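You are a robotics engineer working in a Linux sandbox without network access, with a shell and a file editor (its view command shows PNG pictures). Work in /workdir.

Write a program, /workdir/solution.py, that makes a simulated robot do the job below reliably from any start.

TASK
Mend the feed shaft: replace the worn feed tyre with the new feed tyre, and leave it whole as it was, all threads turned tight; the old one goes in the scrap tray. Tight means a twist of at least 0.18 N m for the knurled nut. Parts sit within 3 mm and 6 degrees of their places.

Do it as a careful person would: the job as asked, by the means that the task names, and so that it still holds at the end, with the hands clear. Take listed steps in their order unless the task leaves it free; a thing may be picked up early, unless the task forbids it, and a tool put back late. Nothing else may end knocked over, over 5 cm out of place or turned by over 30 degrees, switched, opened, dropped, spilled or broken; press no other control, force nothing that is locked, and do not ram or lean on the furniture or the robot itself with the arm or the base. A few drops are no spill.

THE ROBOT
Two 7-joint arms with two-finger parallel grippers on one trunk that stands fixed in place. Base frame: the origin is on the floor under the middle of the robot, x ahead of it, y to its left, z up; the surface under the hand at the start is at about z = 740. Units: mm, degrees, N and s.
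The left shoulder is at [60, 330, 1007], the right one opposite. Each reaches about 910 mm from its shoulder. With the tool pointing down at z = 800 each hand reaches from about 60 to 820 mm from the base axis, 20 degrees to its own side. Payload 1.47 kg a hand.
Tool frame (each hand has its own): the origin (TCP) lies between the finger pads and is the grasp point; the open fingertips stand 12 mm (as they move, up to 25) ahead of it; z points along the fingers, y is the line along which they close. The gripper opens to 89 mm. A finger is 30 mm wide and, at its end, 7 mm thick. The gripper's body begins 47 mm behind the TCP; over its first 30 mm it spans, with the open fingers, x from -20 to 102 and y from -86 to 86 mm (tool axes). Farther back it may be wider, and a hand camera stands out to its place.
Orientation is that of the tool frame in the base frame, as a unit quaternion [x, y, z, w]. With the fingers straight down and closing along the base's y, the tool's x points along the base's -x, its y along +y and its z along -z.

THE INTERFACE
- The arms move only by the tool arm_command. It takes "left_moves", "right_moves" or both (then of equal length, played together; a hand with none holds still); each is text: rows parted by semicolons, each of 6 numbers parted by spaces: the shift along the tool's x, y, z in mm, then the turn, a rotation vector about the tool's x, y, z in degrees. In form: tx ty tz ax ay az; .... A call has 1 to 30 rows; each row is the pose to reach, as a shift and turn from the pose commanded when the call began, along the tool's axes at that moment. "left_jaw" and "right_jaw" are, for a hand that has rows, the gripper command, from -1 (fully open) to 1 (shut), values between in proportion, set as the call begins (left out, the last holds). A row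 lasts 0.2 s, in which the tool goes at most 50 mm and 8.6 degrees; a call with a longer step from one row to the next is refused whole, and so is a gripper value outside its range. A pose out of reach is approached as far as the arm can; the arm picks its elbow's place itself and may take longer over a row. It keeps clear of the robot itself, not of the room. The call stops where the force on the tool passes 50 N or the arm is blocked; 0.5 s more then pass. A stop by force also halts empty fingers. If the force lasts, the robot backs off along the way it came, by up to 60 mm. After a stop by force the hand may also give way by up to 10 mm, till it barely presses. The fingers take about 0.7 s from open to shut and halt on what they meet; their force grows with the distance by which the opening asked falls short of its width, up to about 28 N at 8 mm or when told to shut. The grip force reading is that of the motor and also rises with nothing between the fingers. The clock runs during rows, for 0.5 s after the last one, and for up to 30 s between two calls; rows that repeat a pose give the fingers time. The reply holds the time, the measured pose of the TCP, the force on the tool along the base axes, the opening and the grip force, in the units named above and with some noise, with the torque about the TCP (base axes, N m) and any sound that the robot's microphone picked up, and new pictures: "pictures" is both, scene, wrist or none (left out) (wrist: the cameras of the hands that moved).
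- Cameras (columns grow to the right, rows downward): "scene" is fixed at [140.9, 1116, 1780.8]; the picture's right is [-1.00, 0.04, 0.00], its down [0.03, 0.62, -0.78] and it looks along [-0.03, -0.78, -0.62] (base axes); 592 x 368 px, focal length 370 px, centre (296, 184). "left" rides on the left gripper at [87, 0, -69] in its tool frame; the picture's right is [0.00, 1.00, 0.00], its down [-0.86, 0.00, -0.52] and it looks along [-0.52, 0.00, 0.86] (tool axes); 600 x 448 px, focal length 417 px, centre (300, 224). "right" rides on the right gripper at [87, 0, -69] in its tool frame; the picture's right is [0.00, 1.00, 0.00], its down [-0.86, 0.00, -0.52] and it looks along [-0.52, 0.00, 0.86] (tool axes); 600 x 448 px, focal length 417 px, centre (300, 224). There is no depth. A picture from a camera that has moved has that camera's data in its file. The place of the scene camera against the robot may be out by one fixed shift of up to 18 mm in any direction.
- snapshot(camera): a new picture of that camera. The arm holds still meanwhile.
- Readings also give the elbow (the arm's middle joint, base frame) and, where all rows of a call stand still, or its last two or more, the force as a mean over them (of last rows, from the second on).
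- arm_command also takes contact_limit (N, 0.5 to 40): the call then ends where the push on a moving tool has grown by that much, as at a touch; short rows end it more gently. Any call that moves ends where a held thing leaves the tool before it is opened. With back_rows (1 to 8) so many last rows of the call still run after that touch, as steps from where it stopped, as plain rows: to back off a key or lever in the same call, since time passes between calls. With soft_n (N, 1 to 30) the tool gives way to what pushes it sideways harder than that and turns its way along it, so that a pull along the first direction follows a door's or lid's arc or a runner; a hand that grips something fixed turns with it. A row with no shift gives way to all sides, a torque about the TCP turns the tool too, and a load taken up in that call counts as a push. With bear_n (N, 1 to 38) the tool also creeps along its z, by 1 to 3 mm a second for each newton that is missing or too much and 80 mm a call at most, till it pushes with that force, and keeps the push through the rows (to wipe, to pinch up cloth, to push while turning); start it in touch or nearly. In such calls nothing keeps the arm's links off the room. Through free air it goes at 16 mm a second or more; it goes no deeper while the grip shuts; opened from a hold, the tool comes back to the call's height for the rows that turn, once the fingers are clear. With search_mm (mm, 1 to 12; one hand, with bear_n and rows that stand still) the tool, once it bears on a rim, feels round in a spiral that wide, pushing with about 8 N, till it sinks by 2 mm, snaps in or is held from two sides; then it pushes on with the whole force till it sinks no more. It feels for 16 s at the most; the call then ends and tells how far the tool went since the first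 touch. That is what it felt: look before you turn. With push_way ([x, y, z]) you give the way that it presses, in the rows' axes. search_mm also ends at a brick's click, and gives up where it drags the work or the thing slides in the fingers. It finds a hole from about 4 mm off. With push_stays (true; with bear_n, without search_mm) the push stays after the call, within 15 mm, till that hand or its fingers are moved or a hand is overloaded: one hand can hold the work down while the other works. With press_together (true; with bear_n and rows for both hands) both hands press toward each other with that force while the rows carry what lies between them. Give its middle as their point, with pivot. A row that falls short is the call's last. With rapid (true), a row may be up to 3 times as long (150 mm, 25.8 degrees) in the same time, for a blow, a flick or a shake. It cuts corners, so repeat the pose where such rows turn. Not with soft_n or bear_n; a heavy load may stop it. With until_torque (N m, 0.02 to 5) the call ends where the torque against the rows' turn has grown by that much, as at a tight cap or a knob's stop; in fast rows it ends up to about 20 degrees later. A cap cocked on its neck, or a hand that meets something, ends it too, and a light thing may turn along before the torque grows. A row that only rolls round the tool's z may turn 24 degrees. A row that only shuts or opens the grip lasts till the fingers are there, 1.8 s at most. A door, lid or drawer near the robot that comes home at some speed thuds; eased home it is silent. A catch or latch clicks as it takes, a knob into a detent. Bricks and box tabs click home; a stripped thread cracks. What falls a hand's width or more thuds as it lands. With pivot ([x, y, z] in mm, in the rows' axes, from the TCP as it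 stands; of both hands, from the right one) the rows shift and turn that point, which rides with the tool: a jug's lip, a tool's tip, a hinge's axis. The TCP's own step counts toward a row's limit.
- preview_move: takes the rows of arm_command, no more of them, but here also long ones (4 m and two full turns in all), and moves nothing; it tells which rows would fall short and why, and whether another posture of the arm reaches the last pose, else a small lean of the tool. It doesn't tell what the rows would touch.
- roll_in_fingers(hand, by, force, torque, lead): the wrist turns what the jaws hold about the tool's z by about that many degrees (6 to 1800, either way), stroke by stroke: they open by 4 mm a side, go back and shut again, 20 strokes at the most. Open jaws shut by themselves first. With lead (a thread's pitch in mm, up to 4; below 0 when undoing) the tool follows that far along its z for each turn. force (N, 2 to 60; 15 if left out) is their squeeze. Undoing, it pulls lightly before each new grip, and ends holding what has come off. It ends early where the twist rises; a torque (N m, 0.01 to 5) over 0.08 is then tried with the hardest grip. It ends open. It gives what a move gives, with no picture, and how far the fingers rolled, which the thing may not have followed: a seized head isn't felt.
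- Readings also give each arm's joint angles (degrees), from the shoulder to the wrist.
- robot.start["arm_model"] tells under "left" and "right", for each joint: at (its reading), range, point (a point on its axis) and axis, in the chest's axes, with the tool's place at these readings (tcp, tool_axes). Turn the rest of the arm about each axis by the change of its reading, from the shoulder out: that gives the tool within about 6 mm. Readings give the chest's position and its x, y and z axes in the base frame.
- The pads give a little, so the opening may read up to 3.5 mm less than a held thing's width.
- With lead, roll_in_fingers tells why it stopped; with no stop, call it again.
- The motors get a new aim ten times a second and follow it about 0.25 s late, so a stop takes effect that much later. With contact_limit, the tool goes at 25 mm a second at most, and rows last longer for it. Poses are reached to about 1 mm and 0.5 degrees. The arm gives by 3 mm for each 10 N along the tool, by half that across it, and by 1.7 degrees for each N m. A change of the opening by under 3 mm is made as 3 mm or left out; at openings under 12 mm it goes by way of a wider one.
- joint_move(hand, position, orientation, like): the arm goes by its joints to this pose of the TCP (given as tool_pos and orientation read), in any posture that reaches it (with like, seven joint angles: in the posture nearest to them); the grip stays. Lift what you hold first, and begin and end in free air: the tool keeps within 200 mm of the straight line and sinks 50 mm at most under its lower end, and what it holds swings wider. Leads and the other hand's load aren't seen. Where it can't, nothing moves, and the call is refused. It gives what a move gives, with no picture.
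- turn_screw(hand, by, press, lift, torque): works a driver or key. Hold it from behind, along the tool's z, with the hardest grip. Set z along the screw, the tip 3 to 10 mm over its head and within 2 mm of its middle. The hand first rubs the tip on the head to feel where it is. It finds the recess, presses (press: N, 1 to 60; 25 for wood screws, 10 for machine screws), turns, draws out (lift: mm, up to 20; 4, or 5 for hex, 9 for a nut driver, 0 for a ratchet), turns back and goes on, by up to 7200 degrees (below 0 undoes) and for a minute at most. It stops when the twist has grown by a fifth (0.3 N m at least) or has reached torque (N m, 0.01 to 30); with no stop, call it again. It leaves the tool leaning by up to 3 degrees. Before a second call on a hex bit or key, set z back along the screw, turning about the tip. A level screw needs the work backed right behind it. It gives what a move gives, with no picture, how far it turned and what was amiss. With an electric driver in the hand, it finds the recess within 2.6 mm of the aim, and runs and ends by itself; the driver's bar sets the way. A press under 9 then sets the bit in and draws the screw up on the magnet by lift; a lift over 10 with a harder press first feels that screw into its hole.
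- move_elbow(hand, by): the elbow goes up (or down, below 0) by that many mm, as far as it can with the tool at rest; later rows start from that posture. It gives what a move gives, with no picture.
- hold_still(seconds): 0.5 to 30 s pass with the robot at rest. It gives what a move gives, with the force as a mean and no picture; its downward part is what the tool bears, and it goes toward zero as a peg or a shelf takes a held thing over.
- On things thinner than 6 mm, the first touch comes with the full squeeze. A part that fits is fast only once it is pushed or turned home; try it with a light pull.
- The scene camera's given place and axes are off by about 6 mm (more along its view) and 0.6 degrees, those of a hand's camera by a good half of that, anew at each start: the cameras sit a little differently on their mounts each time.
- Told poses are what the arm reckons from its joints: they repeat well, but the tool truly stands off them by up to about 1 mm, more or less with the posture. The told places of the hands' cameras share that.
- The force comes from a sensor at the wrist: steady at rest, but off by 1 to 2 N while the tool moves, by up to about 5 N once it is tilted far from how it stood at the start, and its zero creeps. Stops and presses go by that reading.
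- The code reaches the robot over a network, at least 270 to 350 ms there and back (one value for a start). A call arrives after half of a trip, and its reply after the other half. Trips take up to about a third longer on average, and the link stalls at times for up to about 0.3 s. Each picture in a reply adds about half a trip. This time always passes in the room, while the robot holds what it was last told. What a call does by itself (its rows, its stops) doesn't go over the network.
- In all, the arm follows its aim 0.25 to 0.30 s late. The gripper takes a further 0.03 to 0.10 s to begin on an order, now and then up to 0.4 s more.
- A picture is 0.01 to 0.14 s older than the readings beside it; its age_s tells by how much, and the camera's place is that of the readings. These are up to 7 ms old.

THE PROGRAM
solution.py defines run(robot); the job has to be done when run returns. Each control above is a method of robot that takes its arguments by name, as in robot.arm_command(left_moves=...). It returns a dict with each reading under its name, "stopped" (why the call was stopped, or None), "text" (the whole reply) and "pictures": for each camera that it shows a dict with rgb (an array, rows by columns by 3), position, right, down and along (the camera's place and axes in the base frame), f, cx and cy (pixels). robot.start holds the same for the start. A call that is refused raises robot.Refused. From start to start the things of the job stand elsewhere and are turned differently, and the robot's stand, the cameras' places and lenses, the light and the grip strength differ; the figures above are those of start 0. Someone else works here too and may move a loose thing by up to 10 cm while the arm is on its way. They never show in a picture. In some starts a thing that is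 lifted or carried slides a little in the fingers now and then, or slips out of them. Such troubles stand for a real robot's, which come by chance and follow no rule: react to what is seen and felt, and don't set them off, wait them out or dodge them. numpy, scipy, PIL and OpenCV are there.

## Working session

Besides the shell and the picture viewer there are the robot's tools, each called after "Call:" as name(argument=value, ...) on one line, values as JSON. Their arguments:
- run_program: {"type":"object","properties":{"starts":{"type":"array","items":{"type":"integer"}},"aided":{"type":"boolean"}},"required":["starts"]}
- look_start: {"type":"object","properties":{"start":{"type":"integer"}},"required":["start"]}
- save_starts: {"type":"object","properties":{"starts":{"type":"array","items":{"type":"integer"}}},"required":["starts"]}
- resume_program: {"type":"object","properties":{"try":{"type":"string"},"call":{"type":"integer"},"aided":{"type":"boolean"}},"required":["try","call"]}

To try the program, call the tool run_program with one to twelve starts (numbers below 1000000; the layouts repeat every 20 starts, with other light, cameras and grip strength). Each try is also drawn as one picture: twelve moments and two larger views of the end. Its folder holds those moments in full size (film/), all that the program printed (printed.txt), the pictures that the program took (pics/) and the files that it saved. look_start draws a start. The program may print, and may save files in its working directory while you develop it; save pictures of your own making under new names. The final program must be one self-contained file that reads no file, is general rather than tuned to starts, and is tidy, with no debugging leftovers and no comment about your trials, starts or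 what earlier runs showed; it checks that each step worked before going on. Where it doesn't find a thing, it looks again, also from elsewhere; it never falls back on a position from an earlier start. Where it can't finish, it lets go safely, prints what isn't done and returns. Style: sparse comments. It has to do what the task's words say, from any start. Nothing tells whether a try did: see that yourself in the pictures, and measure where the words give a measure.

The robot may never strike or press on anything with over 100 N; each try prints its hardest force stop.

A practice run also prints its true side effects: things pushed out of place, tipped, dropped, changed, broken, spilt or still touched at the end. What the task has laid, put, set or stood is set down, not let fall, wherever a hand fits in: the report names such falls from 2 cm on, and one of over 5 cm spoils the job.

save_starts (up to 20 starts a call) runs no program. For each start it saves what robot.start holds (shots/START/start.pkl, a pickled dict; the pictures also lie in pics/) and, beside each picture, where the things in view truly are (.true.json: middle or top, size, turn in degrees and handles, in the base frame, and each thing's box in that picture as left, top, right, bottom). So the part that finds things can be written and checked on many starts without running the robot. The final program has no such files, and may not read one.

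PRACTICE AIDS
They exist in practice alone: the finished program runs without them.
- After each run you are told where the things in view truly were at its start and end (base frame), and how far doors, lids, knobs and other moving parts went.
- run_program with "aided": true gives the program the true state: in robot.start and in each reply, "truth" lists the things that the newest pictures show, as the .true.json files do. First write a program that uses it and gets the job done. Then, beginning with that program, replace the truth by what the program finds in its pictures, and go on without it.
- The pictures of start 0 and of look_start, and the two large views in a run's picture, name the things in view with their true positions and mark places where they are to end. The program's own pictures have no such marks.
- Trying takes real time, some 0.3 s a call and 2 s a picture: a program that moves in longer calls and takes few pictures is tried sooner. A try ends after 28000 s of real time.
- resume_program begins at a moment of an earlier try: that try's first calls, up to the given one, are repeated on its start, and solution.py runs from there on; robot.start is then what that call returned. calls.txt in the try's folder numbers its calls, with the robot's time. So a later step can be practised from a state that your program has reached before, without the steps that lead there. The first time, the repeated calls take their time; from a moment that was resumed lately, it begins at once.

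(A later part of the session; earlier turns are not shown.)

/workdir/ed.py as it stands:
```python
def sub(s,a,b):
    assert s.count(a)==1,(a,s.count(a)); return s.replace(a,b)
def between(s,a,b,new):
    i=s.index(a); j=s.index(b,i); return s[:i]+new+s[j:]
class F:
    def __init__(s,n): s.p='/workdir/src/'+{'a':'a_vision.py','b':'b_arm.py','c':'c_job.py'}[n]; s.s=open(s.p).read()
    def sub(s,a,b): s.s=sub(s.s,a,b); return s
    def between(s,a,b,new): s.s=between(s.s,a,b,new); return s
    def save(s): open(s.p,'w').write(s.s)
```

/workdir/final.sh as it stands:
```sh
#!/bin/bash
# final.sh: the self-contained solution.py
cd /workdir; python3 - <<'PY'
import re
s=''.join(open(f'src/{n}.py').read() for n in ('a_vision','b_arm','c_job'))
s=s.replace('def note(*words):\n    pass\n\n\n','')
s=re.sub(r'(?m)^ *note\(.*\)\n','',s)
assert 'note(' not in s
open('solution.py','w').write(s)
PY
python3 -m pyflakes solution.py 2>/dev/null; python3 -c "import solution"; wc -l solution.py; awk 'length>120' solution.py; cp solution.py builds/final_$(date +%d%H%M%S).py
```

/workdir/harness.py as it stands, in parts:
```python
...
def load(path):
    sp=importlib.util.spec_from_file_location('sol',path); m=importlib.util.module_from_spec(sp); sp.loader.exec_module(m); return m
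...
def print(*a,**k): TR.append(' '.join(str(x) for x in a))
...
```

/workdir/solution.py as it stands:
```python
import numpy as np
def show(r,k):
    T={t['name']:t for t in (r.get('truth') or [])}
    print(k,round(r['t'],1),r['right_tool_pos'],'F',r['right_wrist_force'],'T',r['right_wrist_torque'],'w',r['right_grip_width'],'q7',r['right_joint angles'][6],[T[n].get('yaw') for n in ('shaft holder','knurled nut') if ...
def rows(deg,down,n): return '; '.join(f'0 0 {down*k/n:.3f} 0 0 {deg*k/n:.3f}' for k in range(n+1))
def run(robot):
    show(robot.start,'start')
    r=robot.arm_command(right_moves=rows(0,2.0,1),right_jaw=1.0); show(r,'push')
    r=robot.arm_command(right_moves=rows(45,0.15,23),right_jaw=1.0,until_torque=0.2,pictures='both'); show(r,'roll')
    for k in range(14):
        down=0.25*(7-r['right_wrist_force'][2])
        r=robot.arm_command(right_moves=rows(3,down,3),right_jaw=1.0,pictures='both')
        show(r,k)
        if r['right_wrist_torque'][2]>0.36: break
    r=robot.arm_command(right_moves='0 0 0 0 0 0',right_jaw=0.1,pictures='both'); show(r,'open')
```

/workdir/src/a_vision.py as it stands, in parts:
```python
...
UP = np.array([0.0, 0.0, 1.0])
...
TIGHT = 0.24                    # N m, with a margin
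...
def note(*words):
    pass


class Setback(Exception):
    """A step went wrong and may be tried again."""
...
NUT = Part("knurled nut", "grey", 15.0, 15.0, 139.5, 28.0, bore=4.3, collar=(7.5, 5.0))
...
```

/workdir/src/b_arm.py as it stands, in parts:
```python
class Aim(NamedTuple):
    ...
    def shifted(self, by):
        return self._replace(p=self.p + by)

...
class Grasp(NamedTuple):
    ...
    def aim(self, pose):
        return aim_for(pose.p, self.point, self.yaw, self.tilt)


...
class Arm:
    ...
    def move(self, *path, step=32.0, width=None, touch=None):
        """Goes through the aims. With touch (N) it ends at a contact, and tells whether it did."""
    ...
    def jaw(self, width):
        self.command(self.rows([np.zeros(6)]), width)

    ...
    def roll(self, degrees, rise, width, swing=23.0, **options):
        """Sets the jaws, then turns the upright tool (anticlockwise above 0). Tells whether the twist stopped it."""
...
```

```bash
cd /workdir && cat > /tmp/e.py <<'EOF'
import sys; sys.path.insert(0,'/workdir')
from ed import *
c=F('c')
c.between("        rest = arm.twist\n","    # ---- the steps",'''        rest, weight, twist = arm.twist, arm.force[2], 0.0
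        arm.jaw(0.0)
        # Bearing down keeps the holder from turning on the table.
        arm.move(arm.aim.shifted(-2 * UP))
        if arm.roll(-45.0, -0.15, 0.0, swing=2.0, until_torque=TIGHT - 0.04):
            for _ in range(14):
                arm.roll(-3.0, np.clip(0.25 * (arm.force[2] - weight - 7), -2, 2), 0.0, swing=1.5)
                twist = max(twist, arm.twist - rest)
                note("twist", arm.twist - rest, arm.force[2] - weight)
                if twist > TIGHT:
                    break
        arm.jaw(NUT.width + 12)
        if twist < TIGHT - 0.03:
            raise Setback("the knurled nut doesn't get tight")
        print(f"the knurled nut is tight at {twist:.2f} N m")

''')
c.save()
EOF
python3 /tmp/e.py && ./final.sh && sed -n '/^    def tighten/,/^    # ---- the steps/p' solution.py
```

```text
1501 solution.py
    def tighten(self):
        """Turns the nut slowly up to the twist, then by small steps until the resting wrist reads it."""
        arm = self.right
        arm.jaw(NUT.width + 12)
        self.wind(-90.0)
        rest, weight, twist = arm.twist, arm.force[2], 0.0
        arm.jaw(0.0)
        # Bearing down keeps the holder from turning on the table.
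        arm.move(arm.aim.shifted(-2 * UP))
        if arm.roll(-45.0, -0.15, 0.0, swing=2.0, until_torque=TIGHT - 0.04):
            for _ in range(14):
                arm.roll(-3.0, np.clip(0.25 * (arm.force[2] - weight - 7), -2, 2), 0.0, swing=1.5)
                twist = max(twist, arm.twist - rest)
                if twist > TIGHT:
                    break
        arm.jaw(NUT.width + 12)
        if twist < TIGHT - 0.03:
            raise Setback("the knurled nut doesn't get tight")
        print(f"the knurled nut is tight at {twist:.2f} N m")

    # ---- the steps
```

Call:
run_program(starts=[151,152,153,154,155,156,157,158,159,160,171,179])

```text
start 151: the program ran to its end; ended at 521 s after 287 calls; force stops 0; side effects: none; picture: runs/025_start151/film.png
truly, at the start (base frame, mm): drive gear middle [505.0, -160.0, 774.0], turned -90.0 degrees; new feed tyre middle [514.0, 26.0, 752.0], turned 157.0 degrees; long spacer middle [505.0, -160.0, 831.0], turned -90.0 degrees; guide disc middle [505.0, -160.0, 850.0], turned -90.0 degrees; brass bush middle [505.0, -160.0, 864.0], turned -90.0 degrees; knurled nut middle [505.0, -160.0, 879.0], turned -90.0 degrees; worn feed tyre middle [505.0, -160.0, 806.0], turned -90.0 degrees; scrap tray inside top [603.0, -322.0, 743.0], turned -98.0 degrees; shaft holder middle [505.0, -160.0, 813.0], turned -90.0 degrees
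truly, at the end (base frame, mm): drive gear middle [504.0, -161.0, 774.0], turned -90.0 degrees; new feed tyre middle [505.0, -160.0, 806.0], turned 143.0 degrees; long spacer middle [504.0, -160.0, 831.0], turned -91.0 degrees; guide disc middle [504.0, -160.0, 850.0], turned -91.0 degrees; brass bush middle [504.0, -160.0, 864.0], turned -91.0 degrees; knurled nut middle [505.0, -160.0, 879.0], turned -168.0 degrees; worn feed tyre middle [594.0, -322.0, 756.0], turned -96.0 degrees; scrap tray inside top [603.0, -322.0, 743.0], turned -98.0 degrees
the knurled nut is tight at 0.25 N m
the feed shaft is mended

start 152: the program ran to its end; ended at 530 s after 306 calls; force stops 0; side effects: none; picture: runs/025_start152/film.png
truly, at the start (base frame, mm): drive gear middle [455.0, -10.0, 774.0], turned -90.0 degrees; new feed tyre middle [443.0, 133.0, 752.0], turned -4.0 degrees; long spacer middle [455.0, -10.0, 831.0], turned -90.0 degrees; guide disc middle [455.0, -10.0, 850.0], turned -90.0 degrees; brass bush middle [455.0, -10.0, 864.0], turned -90.0 degrees; knurled nut middle [455.0, -10.0, 879.0], turned -90.0 degrees; worn feed tyre middle [455.0, -10.0, 806.0], turned -90.0 degrees; scrap tray inside top [546.0, -168.0, 743.0], turned -102.0 degrees; shaft holder middle [455.0, -10.0, 813.0], turned -90.0 degrees; folder parts board middle [537.0, 417.0, 744.0], turned -78.0 degrees; scrap tray middle [546.0, -168.0, 754.0], turned -102.0 degrees; leaflet middle [766.0, 55.0, 873.0], turned -91.0 degrees
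truly, at the end (base frame, mm): drive gear middle [455.0, -10.0, 774.0], turned -90.0 degrees; new feed tyre middle [455.0, -10.0, 806.0], turned -16.0 degrees; long spacer middle [454.0, -10.0, 831.0], turned -89.0 degrees; guide disc middle [455.0, -10.0, 850.0], turned -89.0 degrees; brass bush middle [455.0, -10.0, 864.0], turned -90.0 degrees; knurled nut middle [455.0, -10.0, 879.0], turned 130.0 degrees; worn feed tyre middle [543.0, -164.0, 756.0], turned -109.0 degrees; scrap tray inside top [546.0, -168.0, 743.0], turned -102.0 degrees
the knurled nut is tight at 0.25 N m
the feed shaft is mended

start 153: the program ran to its end; ended at 587 s after 358 calls; force stops 0; side effects: none; picture: runs/025_start153/film.png
truly, at the start (base frame, mm): drive gear middle [505.0, -60.0, 774.0], turned -90.0 degrees; new feed tyre middle [493.0, 73.0, 752.0], turned -173.0 degrees; long spacer middle [505.0, -60.0, 831.0], turned -90.0 degrees; guide disc middle [505.0, -60.0, 850.0], turned -90.0 degrees; brass bush middle [505.0, -60.0, 864.0], turned -90.0 degrees; knurled nut middle [505.0, -60.0, 879.0], turned -90.0 degrees; worn feed tyre middle [505.0, -60.0, 806.0], turned -90.0 degrees; scrap tray inside top [580.0, -240.0, 743.0], turned -97.0 degrees; scrap tray middle [580.0, -240.0, 754.0], turned -97.0 degrees; shaft holder middle [505.0, -60.0, 813.0], turned -90.0 degrees
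truly, at the end (base frame, mm): drive gear middle [505.0, -60.0, 774.0], turned -90.0 degrees; new feed tyre middle [505.0, -61.0, 806.0], turned 176.0 degrees; long spacer middle [505.0, -60.0, 831.0], turned -83.0 degrees; guide disc middle [505.0, -60.0, 850.0], turned -88.0 degrees; brass bush middle [505.0, -60.0, 864.0], turned -87.0 degrees; knurled nut middle [505.0, -60.0, 879.0], turned 19.0 degrees; worn feed tyre middle [583.0, -244.0, 756.0], turned -108.0 degrees; scrap tray inside top [580.0, -240.0, 743.0], turned -97.0 degrees
setback: the long spacer is no longer where it was
the knurled nut is tight at 0.24 N m
the feed shaft is mended

start 154: the program ran to its end; ended at 540 s after 298 calls; force stops 0; side effects: none; picture: runs/025_start154/film.png
truly, at the start (base frame, mm): drive gear middle [555.0, -10.0, 774.0], turned -90.0 degrees; new feed tyre middle [515.0, 149.0, 752.0], turned 160.0 degrees; long spacer middle [555.0, -10.0, 831.0], turned -90.0 degrees; guide disc middle [555.0, -10.0, 850.0], turned -90.0 degrees; brass bush middle [555.0, -10.0, 864.0], turned -90.0 degrees; knurled nut middle [555.0, -10.0, 879.0], turned -90.0 degrees; worn feed tyre middle [555.0, -10.0, 806.0], turned -90.0 degrees; scrap tray inside top [630.0, -163.0, 743.0], turned -89.0 degrees; shaft holder middle [555.0, -10.0, 813.0], turned -90.0 degrees
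truly, at the end (base frame, mm): drive gear middle [555.0, -10.0, 774.0], turned -90.0 degrees; new feed tyre middle [555.0, -10.0, 806.0], turned 146.0 degrees; long spacer middle [555.0, -10.0, 831.0], turned -91.0 degrees; guide disc middle [555.0, -10.0, 850.0], turned -90.0 degrees; brass bush middle [554.0, -10.0, 864.0], turned -89.0 degrees; knurled nut middle [555.0, -10.0, 879.0], turned 55.0 degrees; worn feed tyre middle [629.0, -166.0, 756.0], turned -106.0 degrees
the knurled nut is tight at 0.27 N m
the feed shaft is mended

start 155: the program ran to its end; ended at 524 s after 292 calls; force stops 0; side effects: none; picture: runs/025_start155/film.png
truly, at the start (base frame, mm): drive gear middle [605.0, -160.0, 774.0], turned -90.0 degrees; new feed tyre middle [606.0, -42.0, 752.0], turned 171.0 degrees; long spacer middle [605.0, -160.0, 831.0], turned -90.0 degrees; guide disc middle [605.0, -160.0, 850.0], turned -90.0 degrees; brass bush middle [605.0, -160.0, 864.0], turned -90.0 degrees; knurled nut middle [605.0, -160.0, 879.0], turned -90.0 degrees; worn feed tyre middle [605.0, -160.0, 806.0], turned -90.0 degrees; scrap tray inside top [695.0, -344.0, 743.0], turned -87.0 degrees; shaft holder middle [605.0, -160.0, 813.0], turned -90.0 degrees; scrap tray middle [695.0, -344.0, 754.0], turned -87.0 degrees
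truly, at the end (base frame, mm): drive gear middle [605.0, -160.0, 774.0], turned -90.0 degrees; new feed tyre middle [605.0, -160.0, 806.0], turned 160.0 degrees; long spacer middle [605.0, -160.0, 831.0], turned -91.0 degrees; guide disc middle [605.0, -160.0, 850.0], turned -91.0 degrees; brass bush middle [605.0, -159.0, 864.0], turned -92.0 degrees; knurled nut middle [605.0, -160.0, 879.0], turned 86.0 degrees; worn feed tyre middle [692.0, -348.0, 756.0], turned -94.0 degrees; scrap tray inside top [695.0, -344.0, 743.0], turned -87.0 degrees
the knurled nut is tight at 0.24 N m
the feed shaft is mended

start 156: the program ran to its end; ended at 557 s after 301 calls; force stops 0; side effects: none; picture: runs/025_start156/film.png
truly, at the start (base frame, mm): drive gear middle [605.0, -10.0, 774.0], turned -90.0 degrees; short spacer middle [605.0, -10.0, 787.0], turned -90.0 degrees; new feed tyre middle [640.0, 96.0, 752.0], turned 40.0 degrees; long spacer middle [605.0, -10.0, 831.0], turned -90.0 degrees; guide disc middle [605.0, -10.0, 850.0], turned -90.0 degrees; brass bush middle [605.0, -10.0, 864.0], turned -90.0 degrees; knurled nut middle [605.0, -10.0, 879.0], turned -90.0 degrees; worn feed tyre middle [605.0, -10.0, 806.0], turned -90.0 degrees; scrap tray inside top [702.0, -180.0, 743.0], turned -111.0 degrees; shaft holder middle [605.0, -10.0, 813.0], turned -90.0 degrees; scrap tray middle [702.0, -180.0, 754.0], turned -111.0 degrees
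truly, at the end (base frame, mm): drive gear middle [605.0, -10.0, 774.0], turned -90.0 degrees; new feed tyre middle [605.0, -10.0, 806.0], turned 34.0 degrees; long spacer middle [604.0, -10.0, 831.0], turned -89.0 degrees; guide disc middle [605.0, -10.0, 850.0], turned -89.0 degrees; brass bush middle [605.0, -9.0, 864.0], turned -89.0 degrees; knurled nut middle [605.0, -10.0, 879.0], turned 150.0 degrees; worn feed tyre middle [702.0, -177.0, 756.0], turned -91.0 degrees; scrap tray inside top [702.0, -180.0, 743.0], turned -111.0 degrees
the knurled nut is tight at 0.25 N m
the feed shaft is mended

start 157: the program ran to its end; ended at 561 s after 295 calls; force stops 0; side effects: none; picture: runs/025_start157/film.png
truly, at the start (base frame, mm): drive gear middle [555.0, -110.0, 774.0], turned -90.0 degrees; new feed tyre middle [578.0, 116.0, 752.0], turned -148.0 degrees; long spacer middle [555.0, -110.0, 831.0], turned -90.0 degrees; guide disc middle [555.0, -110.0, 850.0], turned -90.0 degrees; brass bush middle [555.0, -110.0, 864.0], turned -90.0 degrees; knurled nut middle [555.0, -110.0, 879.0], turned -90.0 degrees; worn feed tyre middle [555.0, -110.0, 806.0], turned -90.0 degrees; scrap tray inside top [640.0, -264.0, 743.0], turned -94.0 degrees; shaft holder middle [555.0, -110.0, 813.0], turned -90.0 degrees; scrap tray middle [640.0, -264.0, 754.0], turned -94.0 degrees
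truly, at the end (base frame, mm): drive gear middle [554.0, -110.0, 774.0], turned -90.0 degrees; new feed tyre middle [555.0, -110.0, 806.0], turned -164.0 degrees; long spacer middle [554.0, -110.0, 831.0], turned -89.0 degrees; guide disc middle [554.0, -109.0, 850.0], turned -88.0 degrees; brass bush middle [554.0, -110.0, 864.0], turned -87.0 degrees; knurled nut middle [555.0, -110.0, 879.0], turned 84.0 degrees; worn feed tyre middle [640.0, -261.0, 756.0], turned -93.0 degrees; scrap tray inside top [640.0, -264.0, 743.0], turned -94.0 degrees
truly, parts that move: brown carton back bottom flap turns from 90 (shut) to 0 (open) degrees: 0 at the start, 0 to 0 on the way, 0 at the end
the knurled nut is tight at 0.32 N m
the feed shaft is mended

start 158: the program ran to its end; ended at 587 s after 322 calls; force stops 0; side effects: none; picture: runs/025_start158/film.png
truly, at the start (base frame, mm): drive gear middle [555.0, -110.0, 774.0], turned -90.0 degrees; new feed tyre middle [566.0, 139.0, 752.0], turned -150.0 degrees; long spacer middle [555.0, -110.0, 831.0], turned -90.0 degrees; guide disc middle [555.0, -110.0, 850.0], turned -90.0 degrees; brass bush middle [555.0, -110.0, 864.0], turned -90.0 degrees; knurled nut middle [555.0, -110.0, 879.0], turned -90.0 degrees; worn feed tyre middle [555.0, -110.0, 806.0], turned -90.0 degrees; scrap tray inside top [648.0, -282.0, 743.0], turned -73.0 degrees; shaft holder middle [555.0, -110.0, 813.0], turned -90.0 degrees; scrap tray middle [648.0, -282.0, 754.0], turned -73.0 degrees
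truly, at the end (base frame, mm): drive gear middle [554.0, -110.0, 774.0], turned -89.0 degrees; new feed tyre middle [554.0, -110.0, 806.0], turned -166.0 degrees; long spacer middle [554.0, -109.0, 831.0], turned -99.0 degrees; guide disc middle [554.0, -110.0, 850.0], turned -87.0 degrees; brass bush middle [554.0, -109.0, 864.0], turned -83.0 degrees; knurled nut middle [554.0, -109.0, 879.0], turned 81.0 degrees; worn feed tyre middle [655.0, -290.0, 756.0], turned -95.0 degrees; scrap tray inside top [648.0, -282.0, 743.0], turned -73.0 degrees
setback: the long spacer is no longer where it was
the knurled nut is tight at 0.30 N m
the feed shaft is mended

start 159: the program ran to its end; ended at 638 s after 377 calls; force stops 0; side effects: none; picture: runs/025_start159/film.png
truly, at the start (base frame, mm): drive gear middle [555.0, -160.0, 774.0], turned -90.0 degrees; new feed tyre middle [603.0, 145.0, 757.0], turned -163.0 degrees; long spacer middle [555.0, -160.0, 831.0], turned -90.0 degrees; guide disc middle [555.0, -160.0, 850.0], turned -90.0 degrees; brass bush middle [555.0, -160.0, 864.0], turned -90.0 degrees; knurled nut middle [555.0, -160.0, 879.0], turned -90.0 degrees; worn feed tyre middle [555.0, -160.0, 806.0], turned -90.0 degrees; scrap tray inside top [638.0, -337.0, 743.0], turned -109.0 degrees; shaft holder middle [555.0, -160.0, 813.0], turned -90.0 degrees
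truly, at the end (base frame, mm): drive gear middle [554.0, -159.0, 774.0], turned -89.0 degrees; new feed tyre middle [554.0, -159.0, 806.0], turned -96.0 degrees; long spacer middle [553.0, -159.0, 831.0], turned -89.0 degrees; guide disc middle [553.0, -159.0, 850.0], turned -92.0 degrees; brass bush middle [553.0, -159.0, 864.0], turned -89.0 degrees; knurled nut middle [554.0, -159.0, 879.0], turned -1.0 degrees; worn feed tyre middle [639.0, -337.0, 756.0], turned -95.0 degrees; scrap tray inside top [638.0, -337.0, 743.0], turned -109.0 degrees
setback: the new feed tyre doesn't lie as it seemed to
the knurled nut is tight at 0.32 N m
the feed shaft is mended

start 160: the program ran to its end; ended at 551 s after 306 calls; force stops 0; side effects: none; picture: runs/025_start160/film.png
truly, at the start (base frame, mm): drive gear middle [605.0, 40.0, 774.0], turned -90.0 degrees; new feed tyre middle [567.0, 367.0, 752.0], turned 36.0 degrees; long spacer middle [605.0, 40.0, 831.0], turned -90.0 degrees; guide disc middle [605.0, 40.0, 850.0], turned -90.0 degrees; brass bush middle [605.0, 40.0, 864.0], turned -90.0 degrees; knurled nut middle [605.0, 40.0, 879.0], turned -90.0 degrees; worn feed tyre middle [605.0, 40.0, 806.0], turned -90.0 degrees; scrap tray inside top [677.0, -124.0, 743.0], turned -96.0 degrees; shaft holder middle [605.0, 40.0, 813.0], turned -90.0 degrees; scrap tray middle [677.0, -124.0, 754.0], turned -96.0 degrees
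truly, at the end (base frame, mm): drive gear middle [605.0, 40.0, 774.0], turned -90.0 degrees; new feed tyre middle [605.0, 40.0, 806.0], turned -5.0 degrees; guide disc middle [605.0, 40.0, 850.0], turned -90.0 degrees; knurled nut middle [605.0, 40.0, 879.0], turned 128.0 degrees; worn feed tyre middle [680.0, -121.0, 756.0], turned -106.0 degrees; scrap tray inside top [677.0, -124.0, 743.0], turned -96.0 degrees
the knurled nut is tight at 0.35 N m
the feed shaft is mended

start 171: the program ran to its end; ended at 556 s after 306 calls; force stops 0; side effects: none; picture: runs/025_start171/film.png
truly, at the start (base frame, mm): drive gear middle [505.0, -160.0, 774.0], turned -90.0 degrees; new feed tyre middle [514.0, 26.0, 752.0], turned 157.0 degrees; long spacer middle [505.0, -160.0, 831.0], turned -90.0 degrees; guide disc middle [505.0, -160.0, 850.0], turned -90.0 degrees; brass bush middle [505.0, -160.0, 864.0], turned -90.0 degrees; knurled nut middle [505.0, -160.0, 879.0], turned -90.0 degrees; worn feed tyre middle [505.0, -160.0, 806.0], turned -90.0 degrees; scrap tray inside top [603.0, -322.0, 743.0], turned -98.0 degrees; scrap tray middle [603.0, -322.0, 754.0], turned -98.0 degrees; shaft holder middle [505.0, -160.0, 813.0], turned -90.0 degrees
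truly, at the end (base frame, mm): drive gear middle [505.0, -160.0, 774.0], turned -90.0 degrees; new feed tyre middle [505.0, -160.0, 806.0], turned 140.0 degrees; long spacer middle [505.0, -159.0, 831.0], turned -90.0 degrees; guide disc middle [505.0, -160.0, 850.0], turned -90.0 degrees; brass bush middle [505.0, -160.0, 864.0], turned -90.0 degrees; knurled nut middle [505.0, -160.0, 879.0], turned -171.0 degrees; worn feed tyre middle [605.0, -324.0, 756.0], turned 169.0 degrees; scrap tray inside top [603.0, -322.0, 743.0], turned -98.0 degrees
the knurled nut is tight at 0.27 N m
the feed shaft is mended

start 179: the program ran to its end; ended at 643 s after 381 calls; force stops 0; side effects: none; picture: runs/025_start179/film.png
truly, at the start (base frame, mm): drive gear middle [555.0, -160.0, 774.0], turned -90.0 degrees; new feed tyre middle [603.0, 145.0, 757.0], turned -163.0 degrees; long spacer middle [555.0, -160.0, 831.0], turned -90.0 degrees; guide disc middle [555.0, -160.0, 850.0], turned -90.0 degrees; brass bush middle [555.0, -160.0, 864.0], turned -90.0 degrees; knurled nut middle [555.0, -160.0, 879.0], turned -90.0 degrees; worn feed tyre middle [555.0, -160.0, 806.0], turned -90.0 degrees; scrap tray inside top [638.0, -337.0, 743.0], turned -109.0 degrees; shaft holder middle [555.0, -160.0, 813.0], turned -90.0 degrees; folder parts board middle [651.0, 268.0, 744.0], turned -87.0 degrees; scrap tray middle [638.0, -337.0, 754.0], turned -109.0 degrees
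truly, at the end (base frame, mm): drive gear middle [555.0, -160.0, 774.0], turned -90.0 degrees; new feed tyre middle [554.0, -159.0, 806.0], turned -108.0 degrees; long spacer middle [555.0, -160.0, 831.0], turned -90.0 degrees; guide disc middle [555.0, -160.0, 850.0], turned -91.0 degrees; brass bush middle [554.0, -160.0, 864.0], turned -91.0 degrees; worn feed tyre middle [634.0, -334.0, 756.0], turned -94.0 degrees
truly, parts that move: brown carton back bottom flap turns from 90 (shut) to 0 (open) degrees: 0 at the start, 0 to 0 on the way, 0 at the end
setback: the new feed tyre doesn't lie as it seemed to
setback: the new feed tyre is no longer where it was
setback: the long spacer is no longer where it was
the knurled nut is tight at 0.34 N m
the feed shaft is mended
```

```bash
cd /workdir && python3 - <<'EOF'
import glob,cv2,numpy as np
rows=[];tiles=[]
for d in sorted(glob.glob('runs/025_*')):
    P=sorted(glob.glob(d+'/pics/*_right.png'))
    a=cv2.imread(P[-2])[130:400,190:410]; b=cv2.resize(cv2.imread(P[-1])[100:440,130:470],(270,270))
    t=np.hstack([a,b]); cv2.putText(t,d[-3:],(4,20),0,0.7,(0,0,255),2); tiles.append(t)
cv2.imwrite('v/end025.png',np.vstack([np.hstack(tiles[i:i+3]) for i in range(0,12,3)]))
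EOF
grep -c . runs/025_start171/calls.txt; awk '{print $NF}' runs/025_start171/calls.txt | sort | uniq -c; awk '{print $NF}' runs/025_start151/calls.txt | sort | uniq -c
```

```text
306
    227 arm_command
     10 preview_move
     69 snapshot
    208 arm_command
     10 preview_move
     69 snapshot
```

View /workdir/v/end025.png

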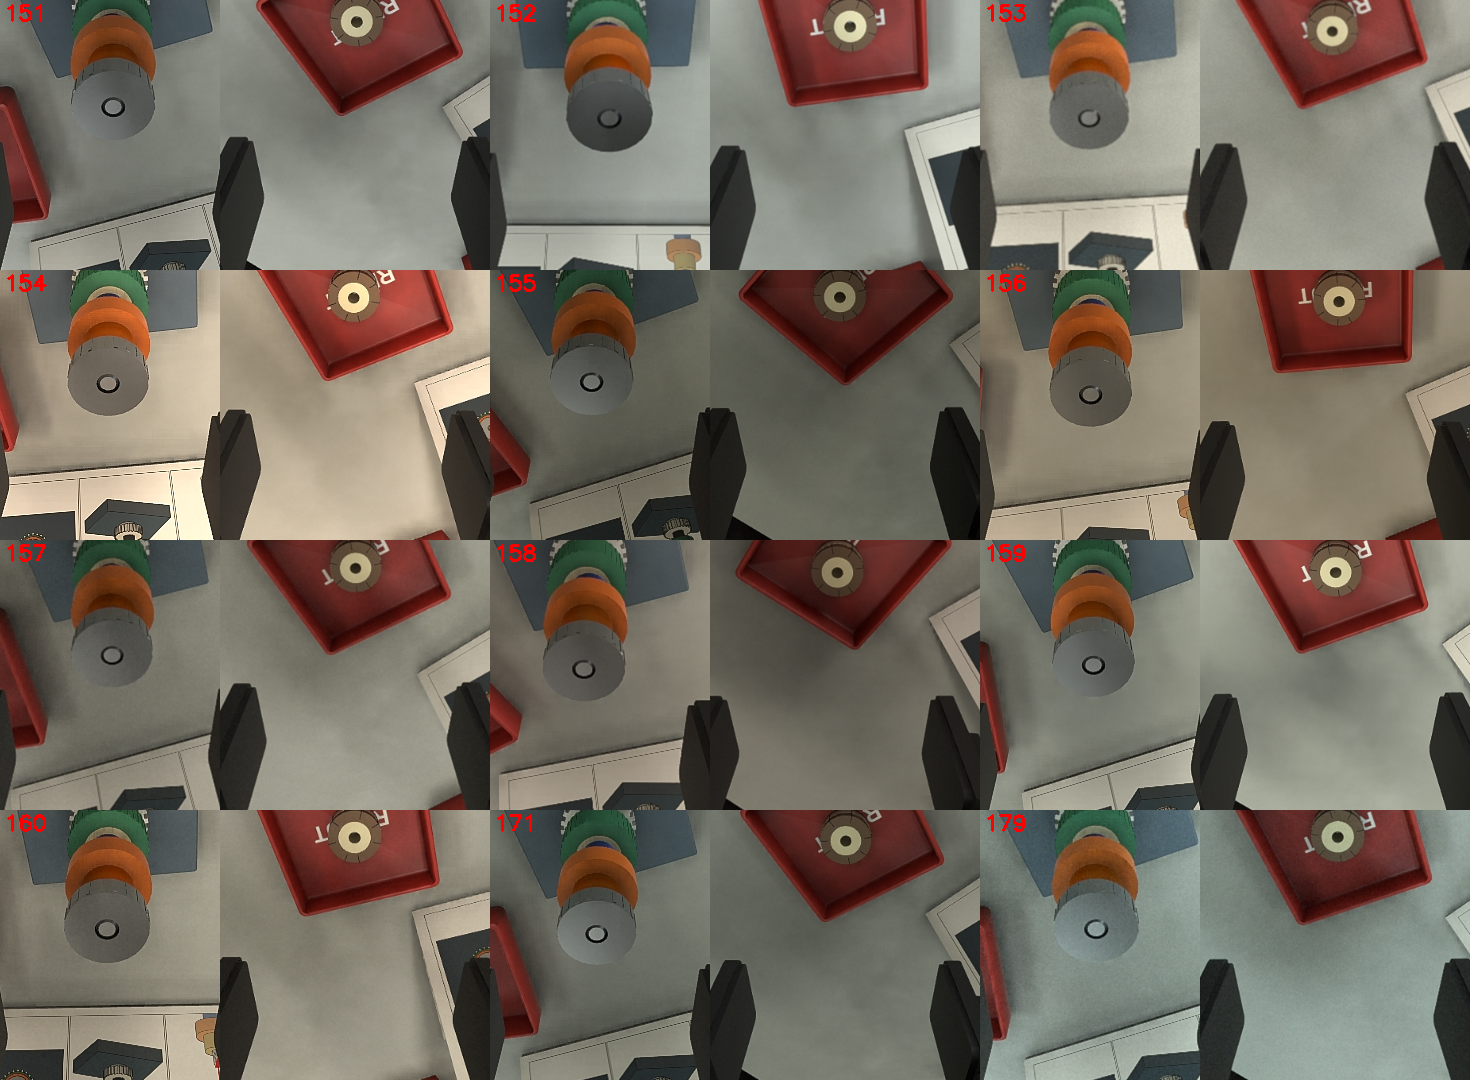

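```bash
cd /workdir && python3 - <<'EOF'
import glob,cv2,numpy as np,json
d='runs/025_start179'
P=sorted(glob.glob(d+'/pics/*_right.png'))
print(len(P))
tiles=[]
for k,p in enumerate(P):
    if 34<=k<64:
        j=json.load(open(p[:-3]+'json')); t=cv2.resize(cv2.imread(p),(300,224))
        cv2.putText(t,p.split('/')[-1][:3]+' '+str([int(v) for v in j['position']]),(4,16),0,0.5,(0,0,255),2); tiles.append(t)
cv2.imwrite('v/s179.png',np.vstack([np.hstack(tiles[i:i+5]) for i in range(0,30,5)]))
EOF
```

```text
90
```

View /workdir/v/s179.png

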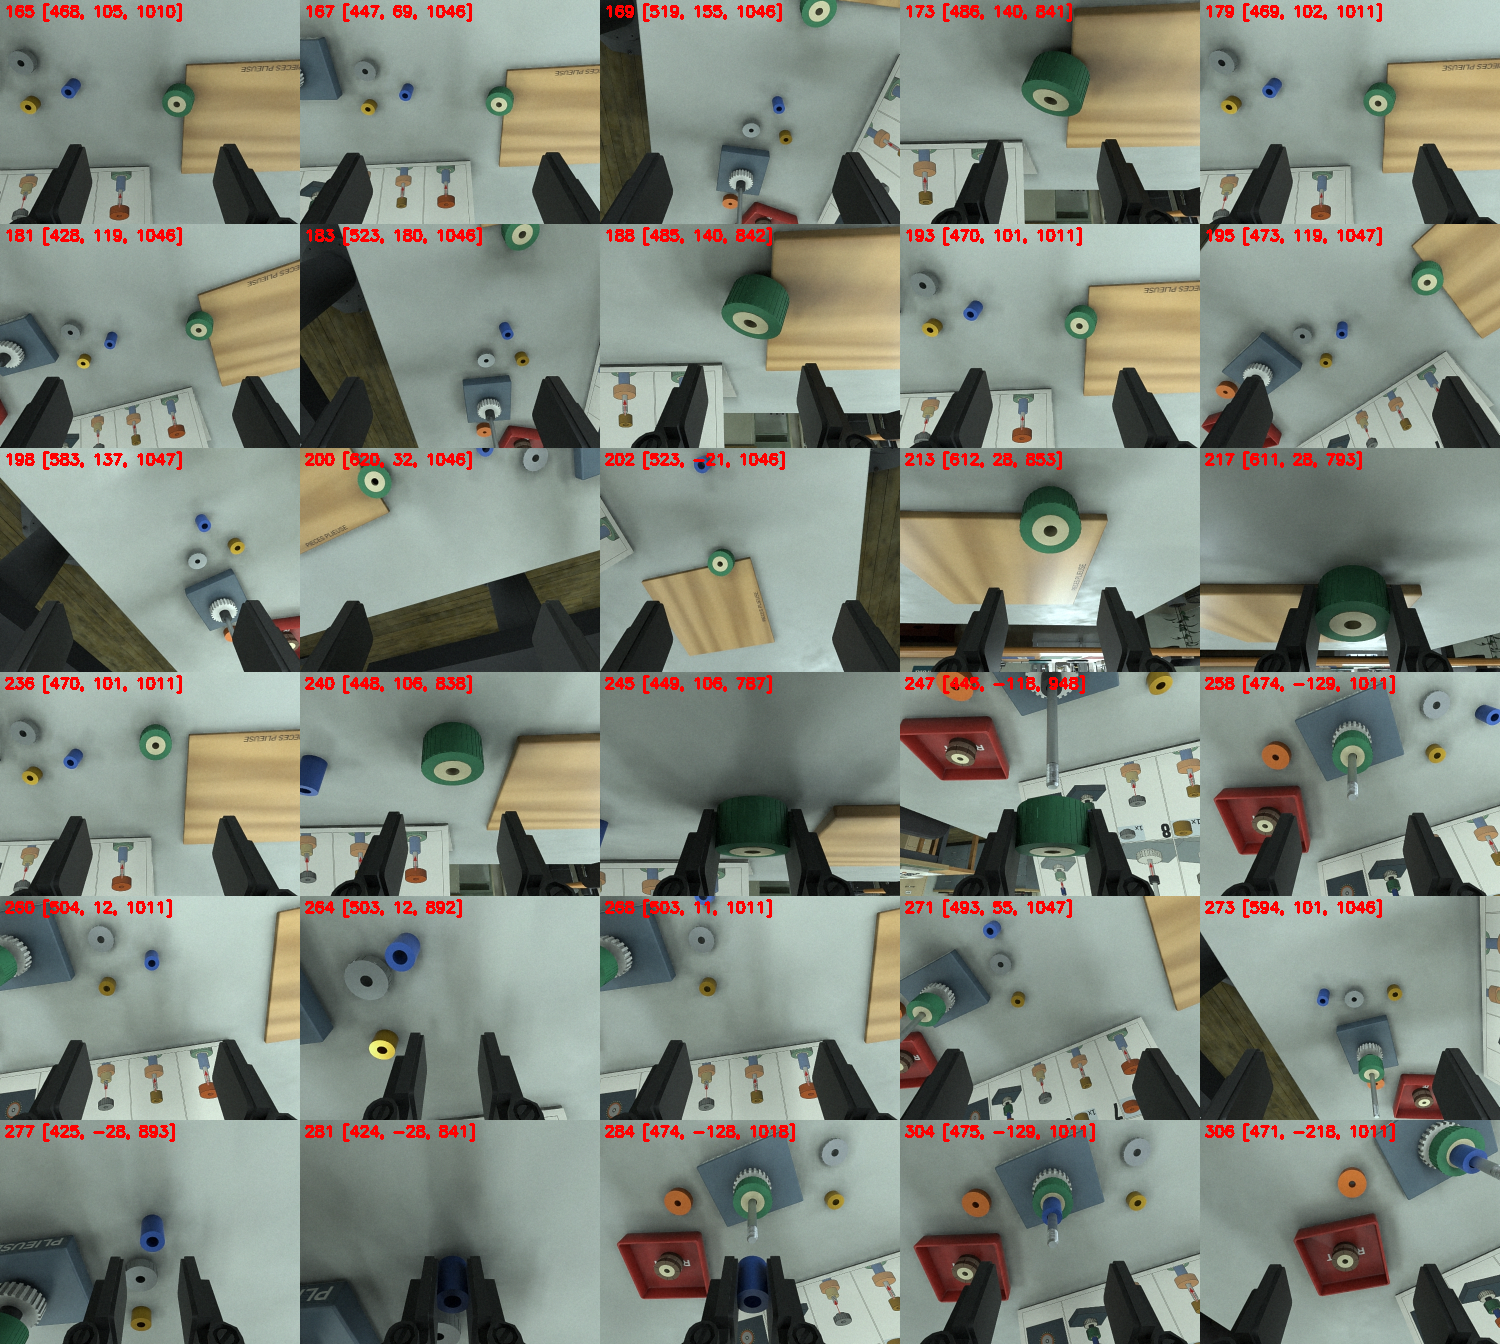

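```bash
cd /workdir && python3 - <<'EOF'
import glob,cv2,numpy as np,json
tiles=[]
for d in ('runs/025_start171','runs/025_start151'):
    P=sorted(glob.glob(d+'/pics/*_right.png'))
    for k,p in enumerate(P):
        if 28<=k<38:
            j=json.load(open(p[:-3]+'json')); t=cv2.resize(cv2.imread(p),(300,224))
            cv2.putText(t,d[-3:]+' '+p.split('/')[-1][:3]+' '+str([int(v) for v in j['position']]),(4,16),0,0.5,(0,0,255),2); tiles.append(t)
cv2.imwrite('v/s171.png',np.vstack([np.hstack(tiles[i:i+5]) for i in range(0,20,5)]))
EOF
paste <(sed -n 112,135p runs/025_start171/calls.txt) <(sed -n 112,135p runs/025_start151/calls.txt)
```

```text
112 219.0 s arm_command	112 218.7 s arm_command
113 220.3 s arm_command	113 220.7 s arm_command
114 222.4 s arm_command	114 221.7 s arm_command
115 223.9 s arm_command	115 222.0 s snapshot
116 224.3 s snapshot	116 224.7 s arm_command
117 226.2 s arm_command	117 225.1 s snapshot
118 226.5 s snapshot	118 227.1 s arm_command
119 228.5 s arm_command	119 227.5 s snapshot
120 228.9 s snapshot	120 229.6 s arm_command
121 230.1 s arm_command	121 234.4 s arm_command
122 235.0 s arm_command	122 236.3 s arm_command
123 236.8 s arm_command	123 236.7 s snapshot
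124 237.1 s snapshot	124 242.1 s arm_command
125 242.6 s arm_command	125 242.4 s preview_move
126 242.9 s preview_move	126 247.8 s arm_command
127 248.5 s arm_command	127 251.1 s arm_command
128 251.7 s arm_command	128 252.3 s arm_command
129 253.0 s arm_command	129 254.4 s arm_command
130 255.1 s arm_command	130 256.2 s arm_command
131 256.7 s arm_command	131 257.4 s arm_command
132 259.8 s arm_command	132 257.8 s snapshot
133 260.1 s snapshot	133 261.4 s arm_command
134 263.1 s arm_command	134 261.8 s snapshot
135 263.4 s snapshot	135 262.3 s preview_move
```

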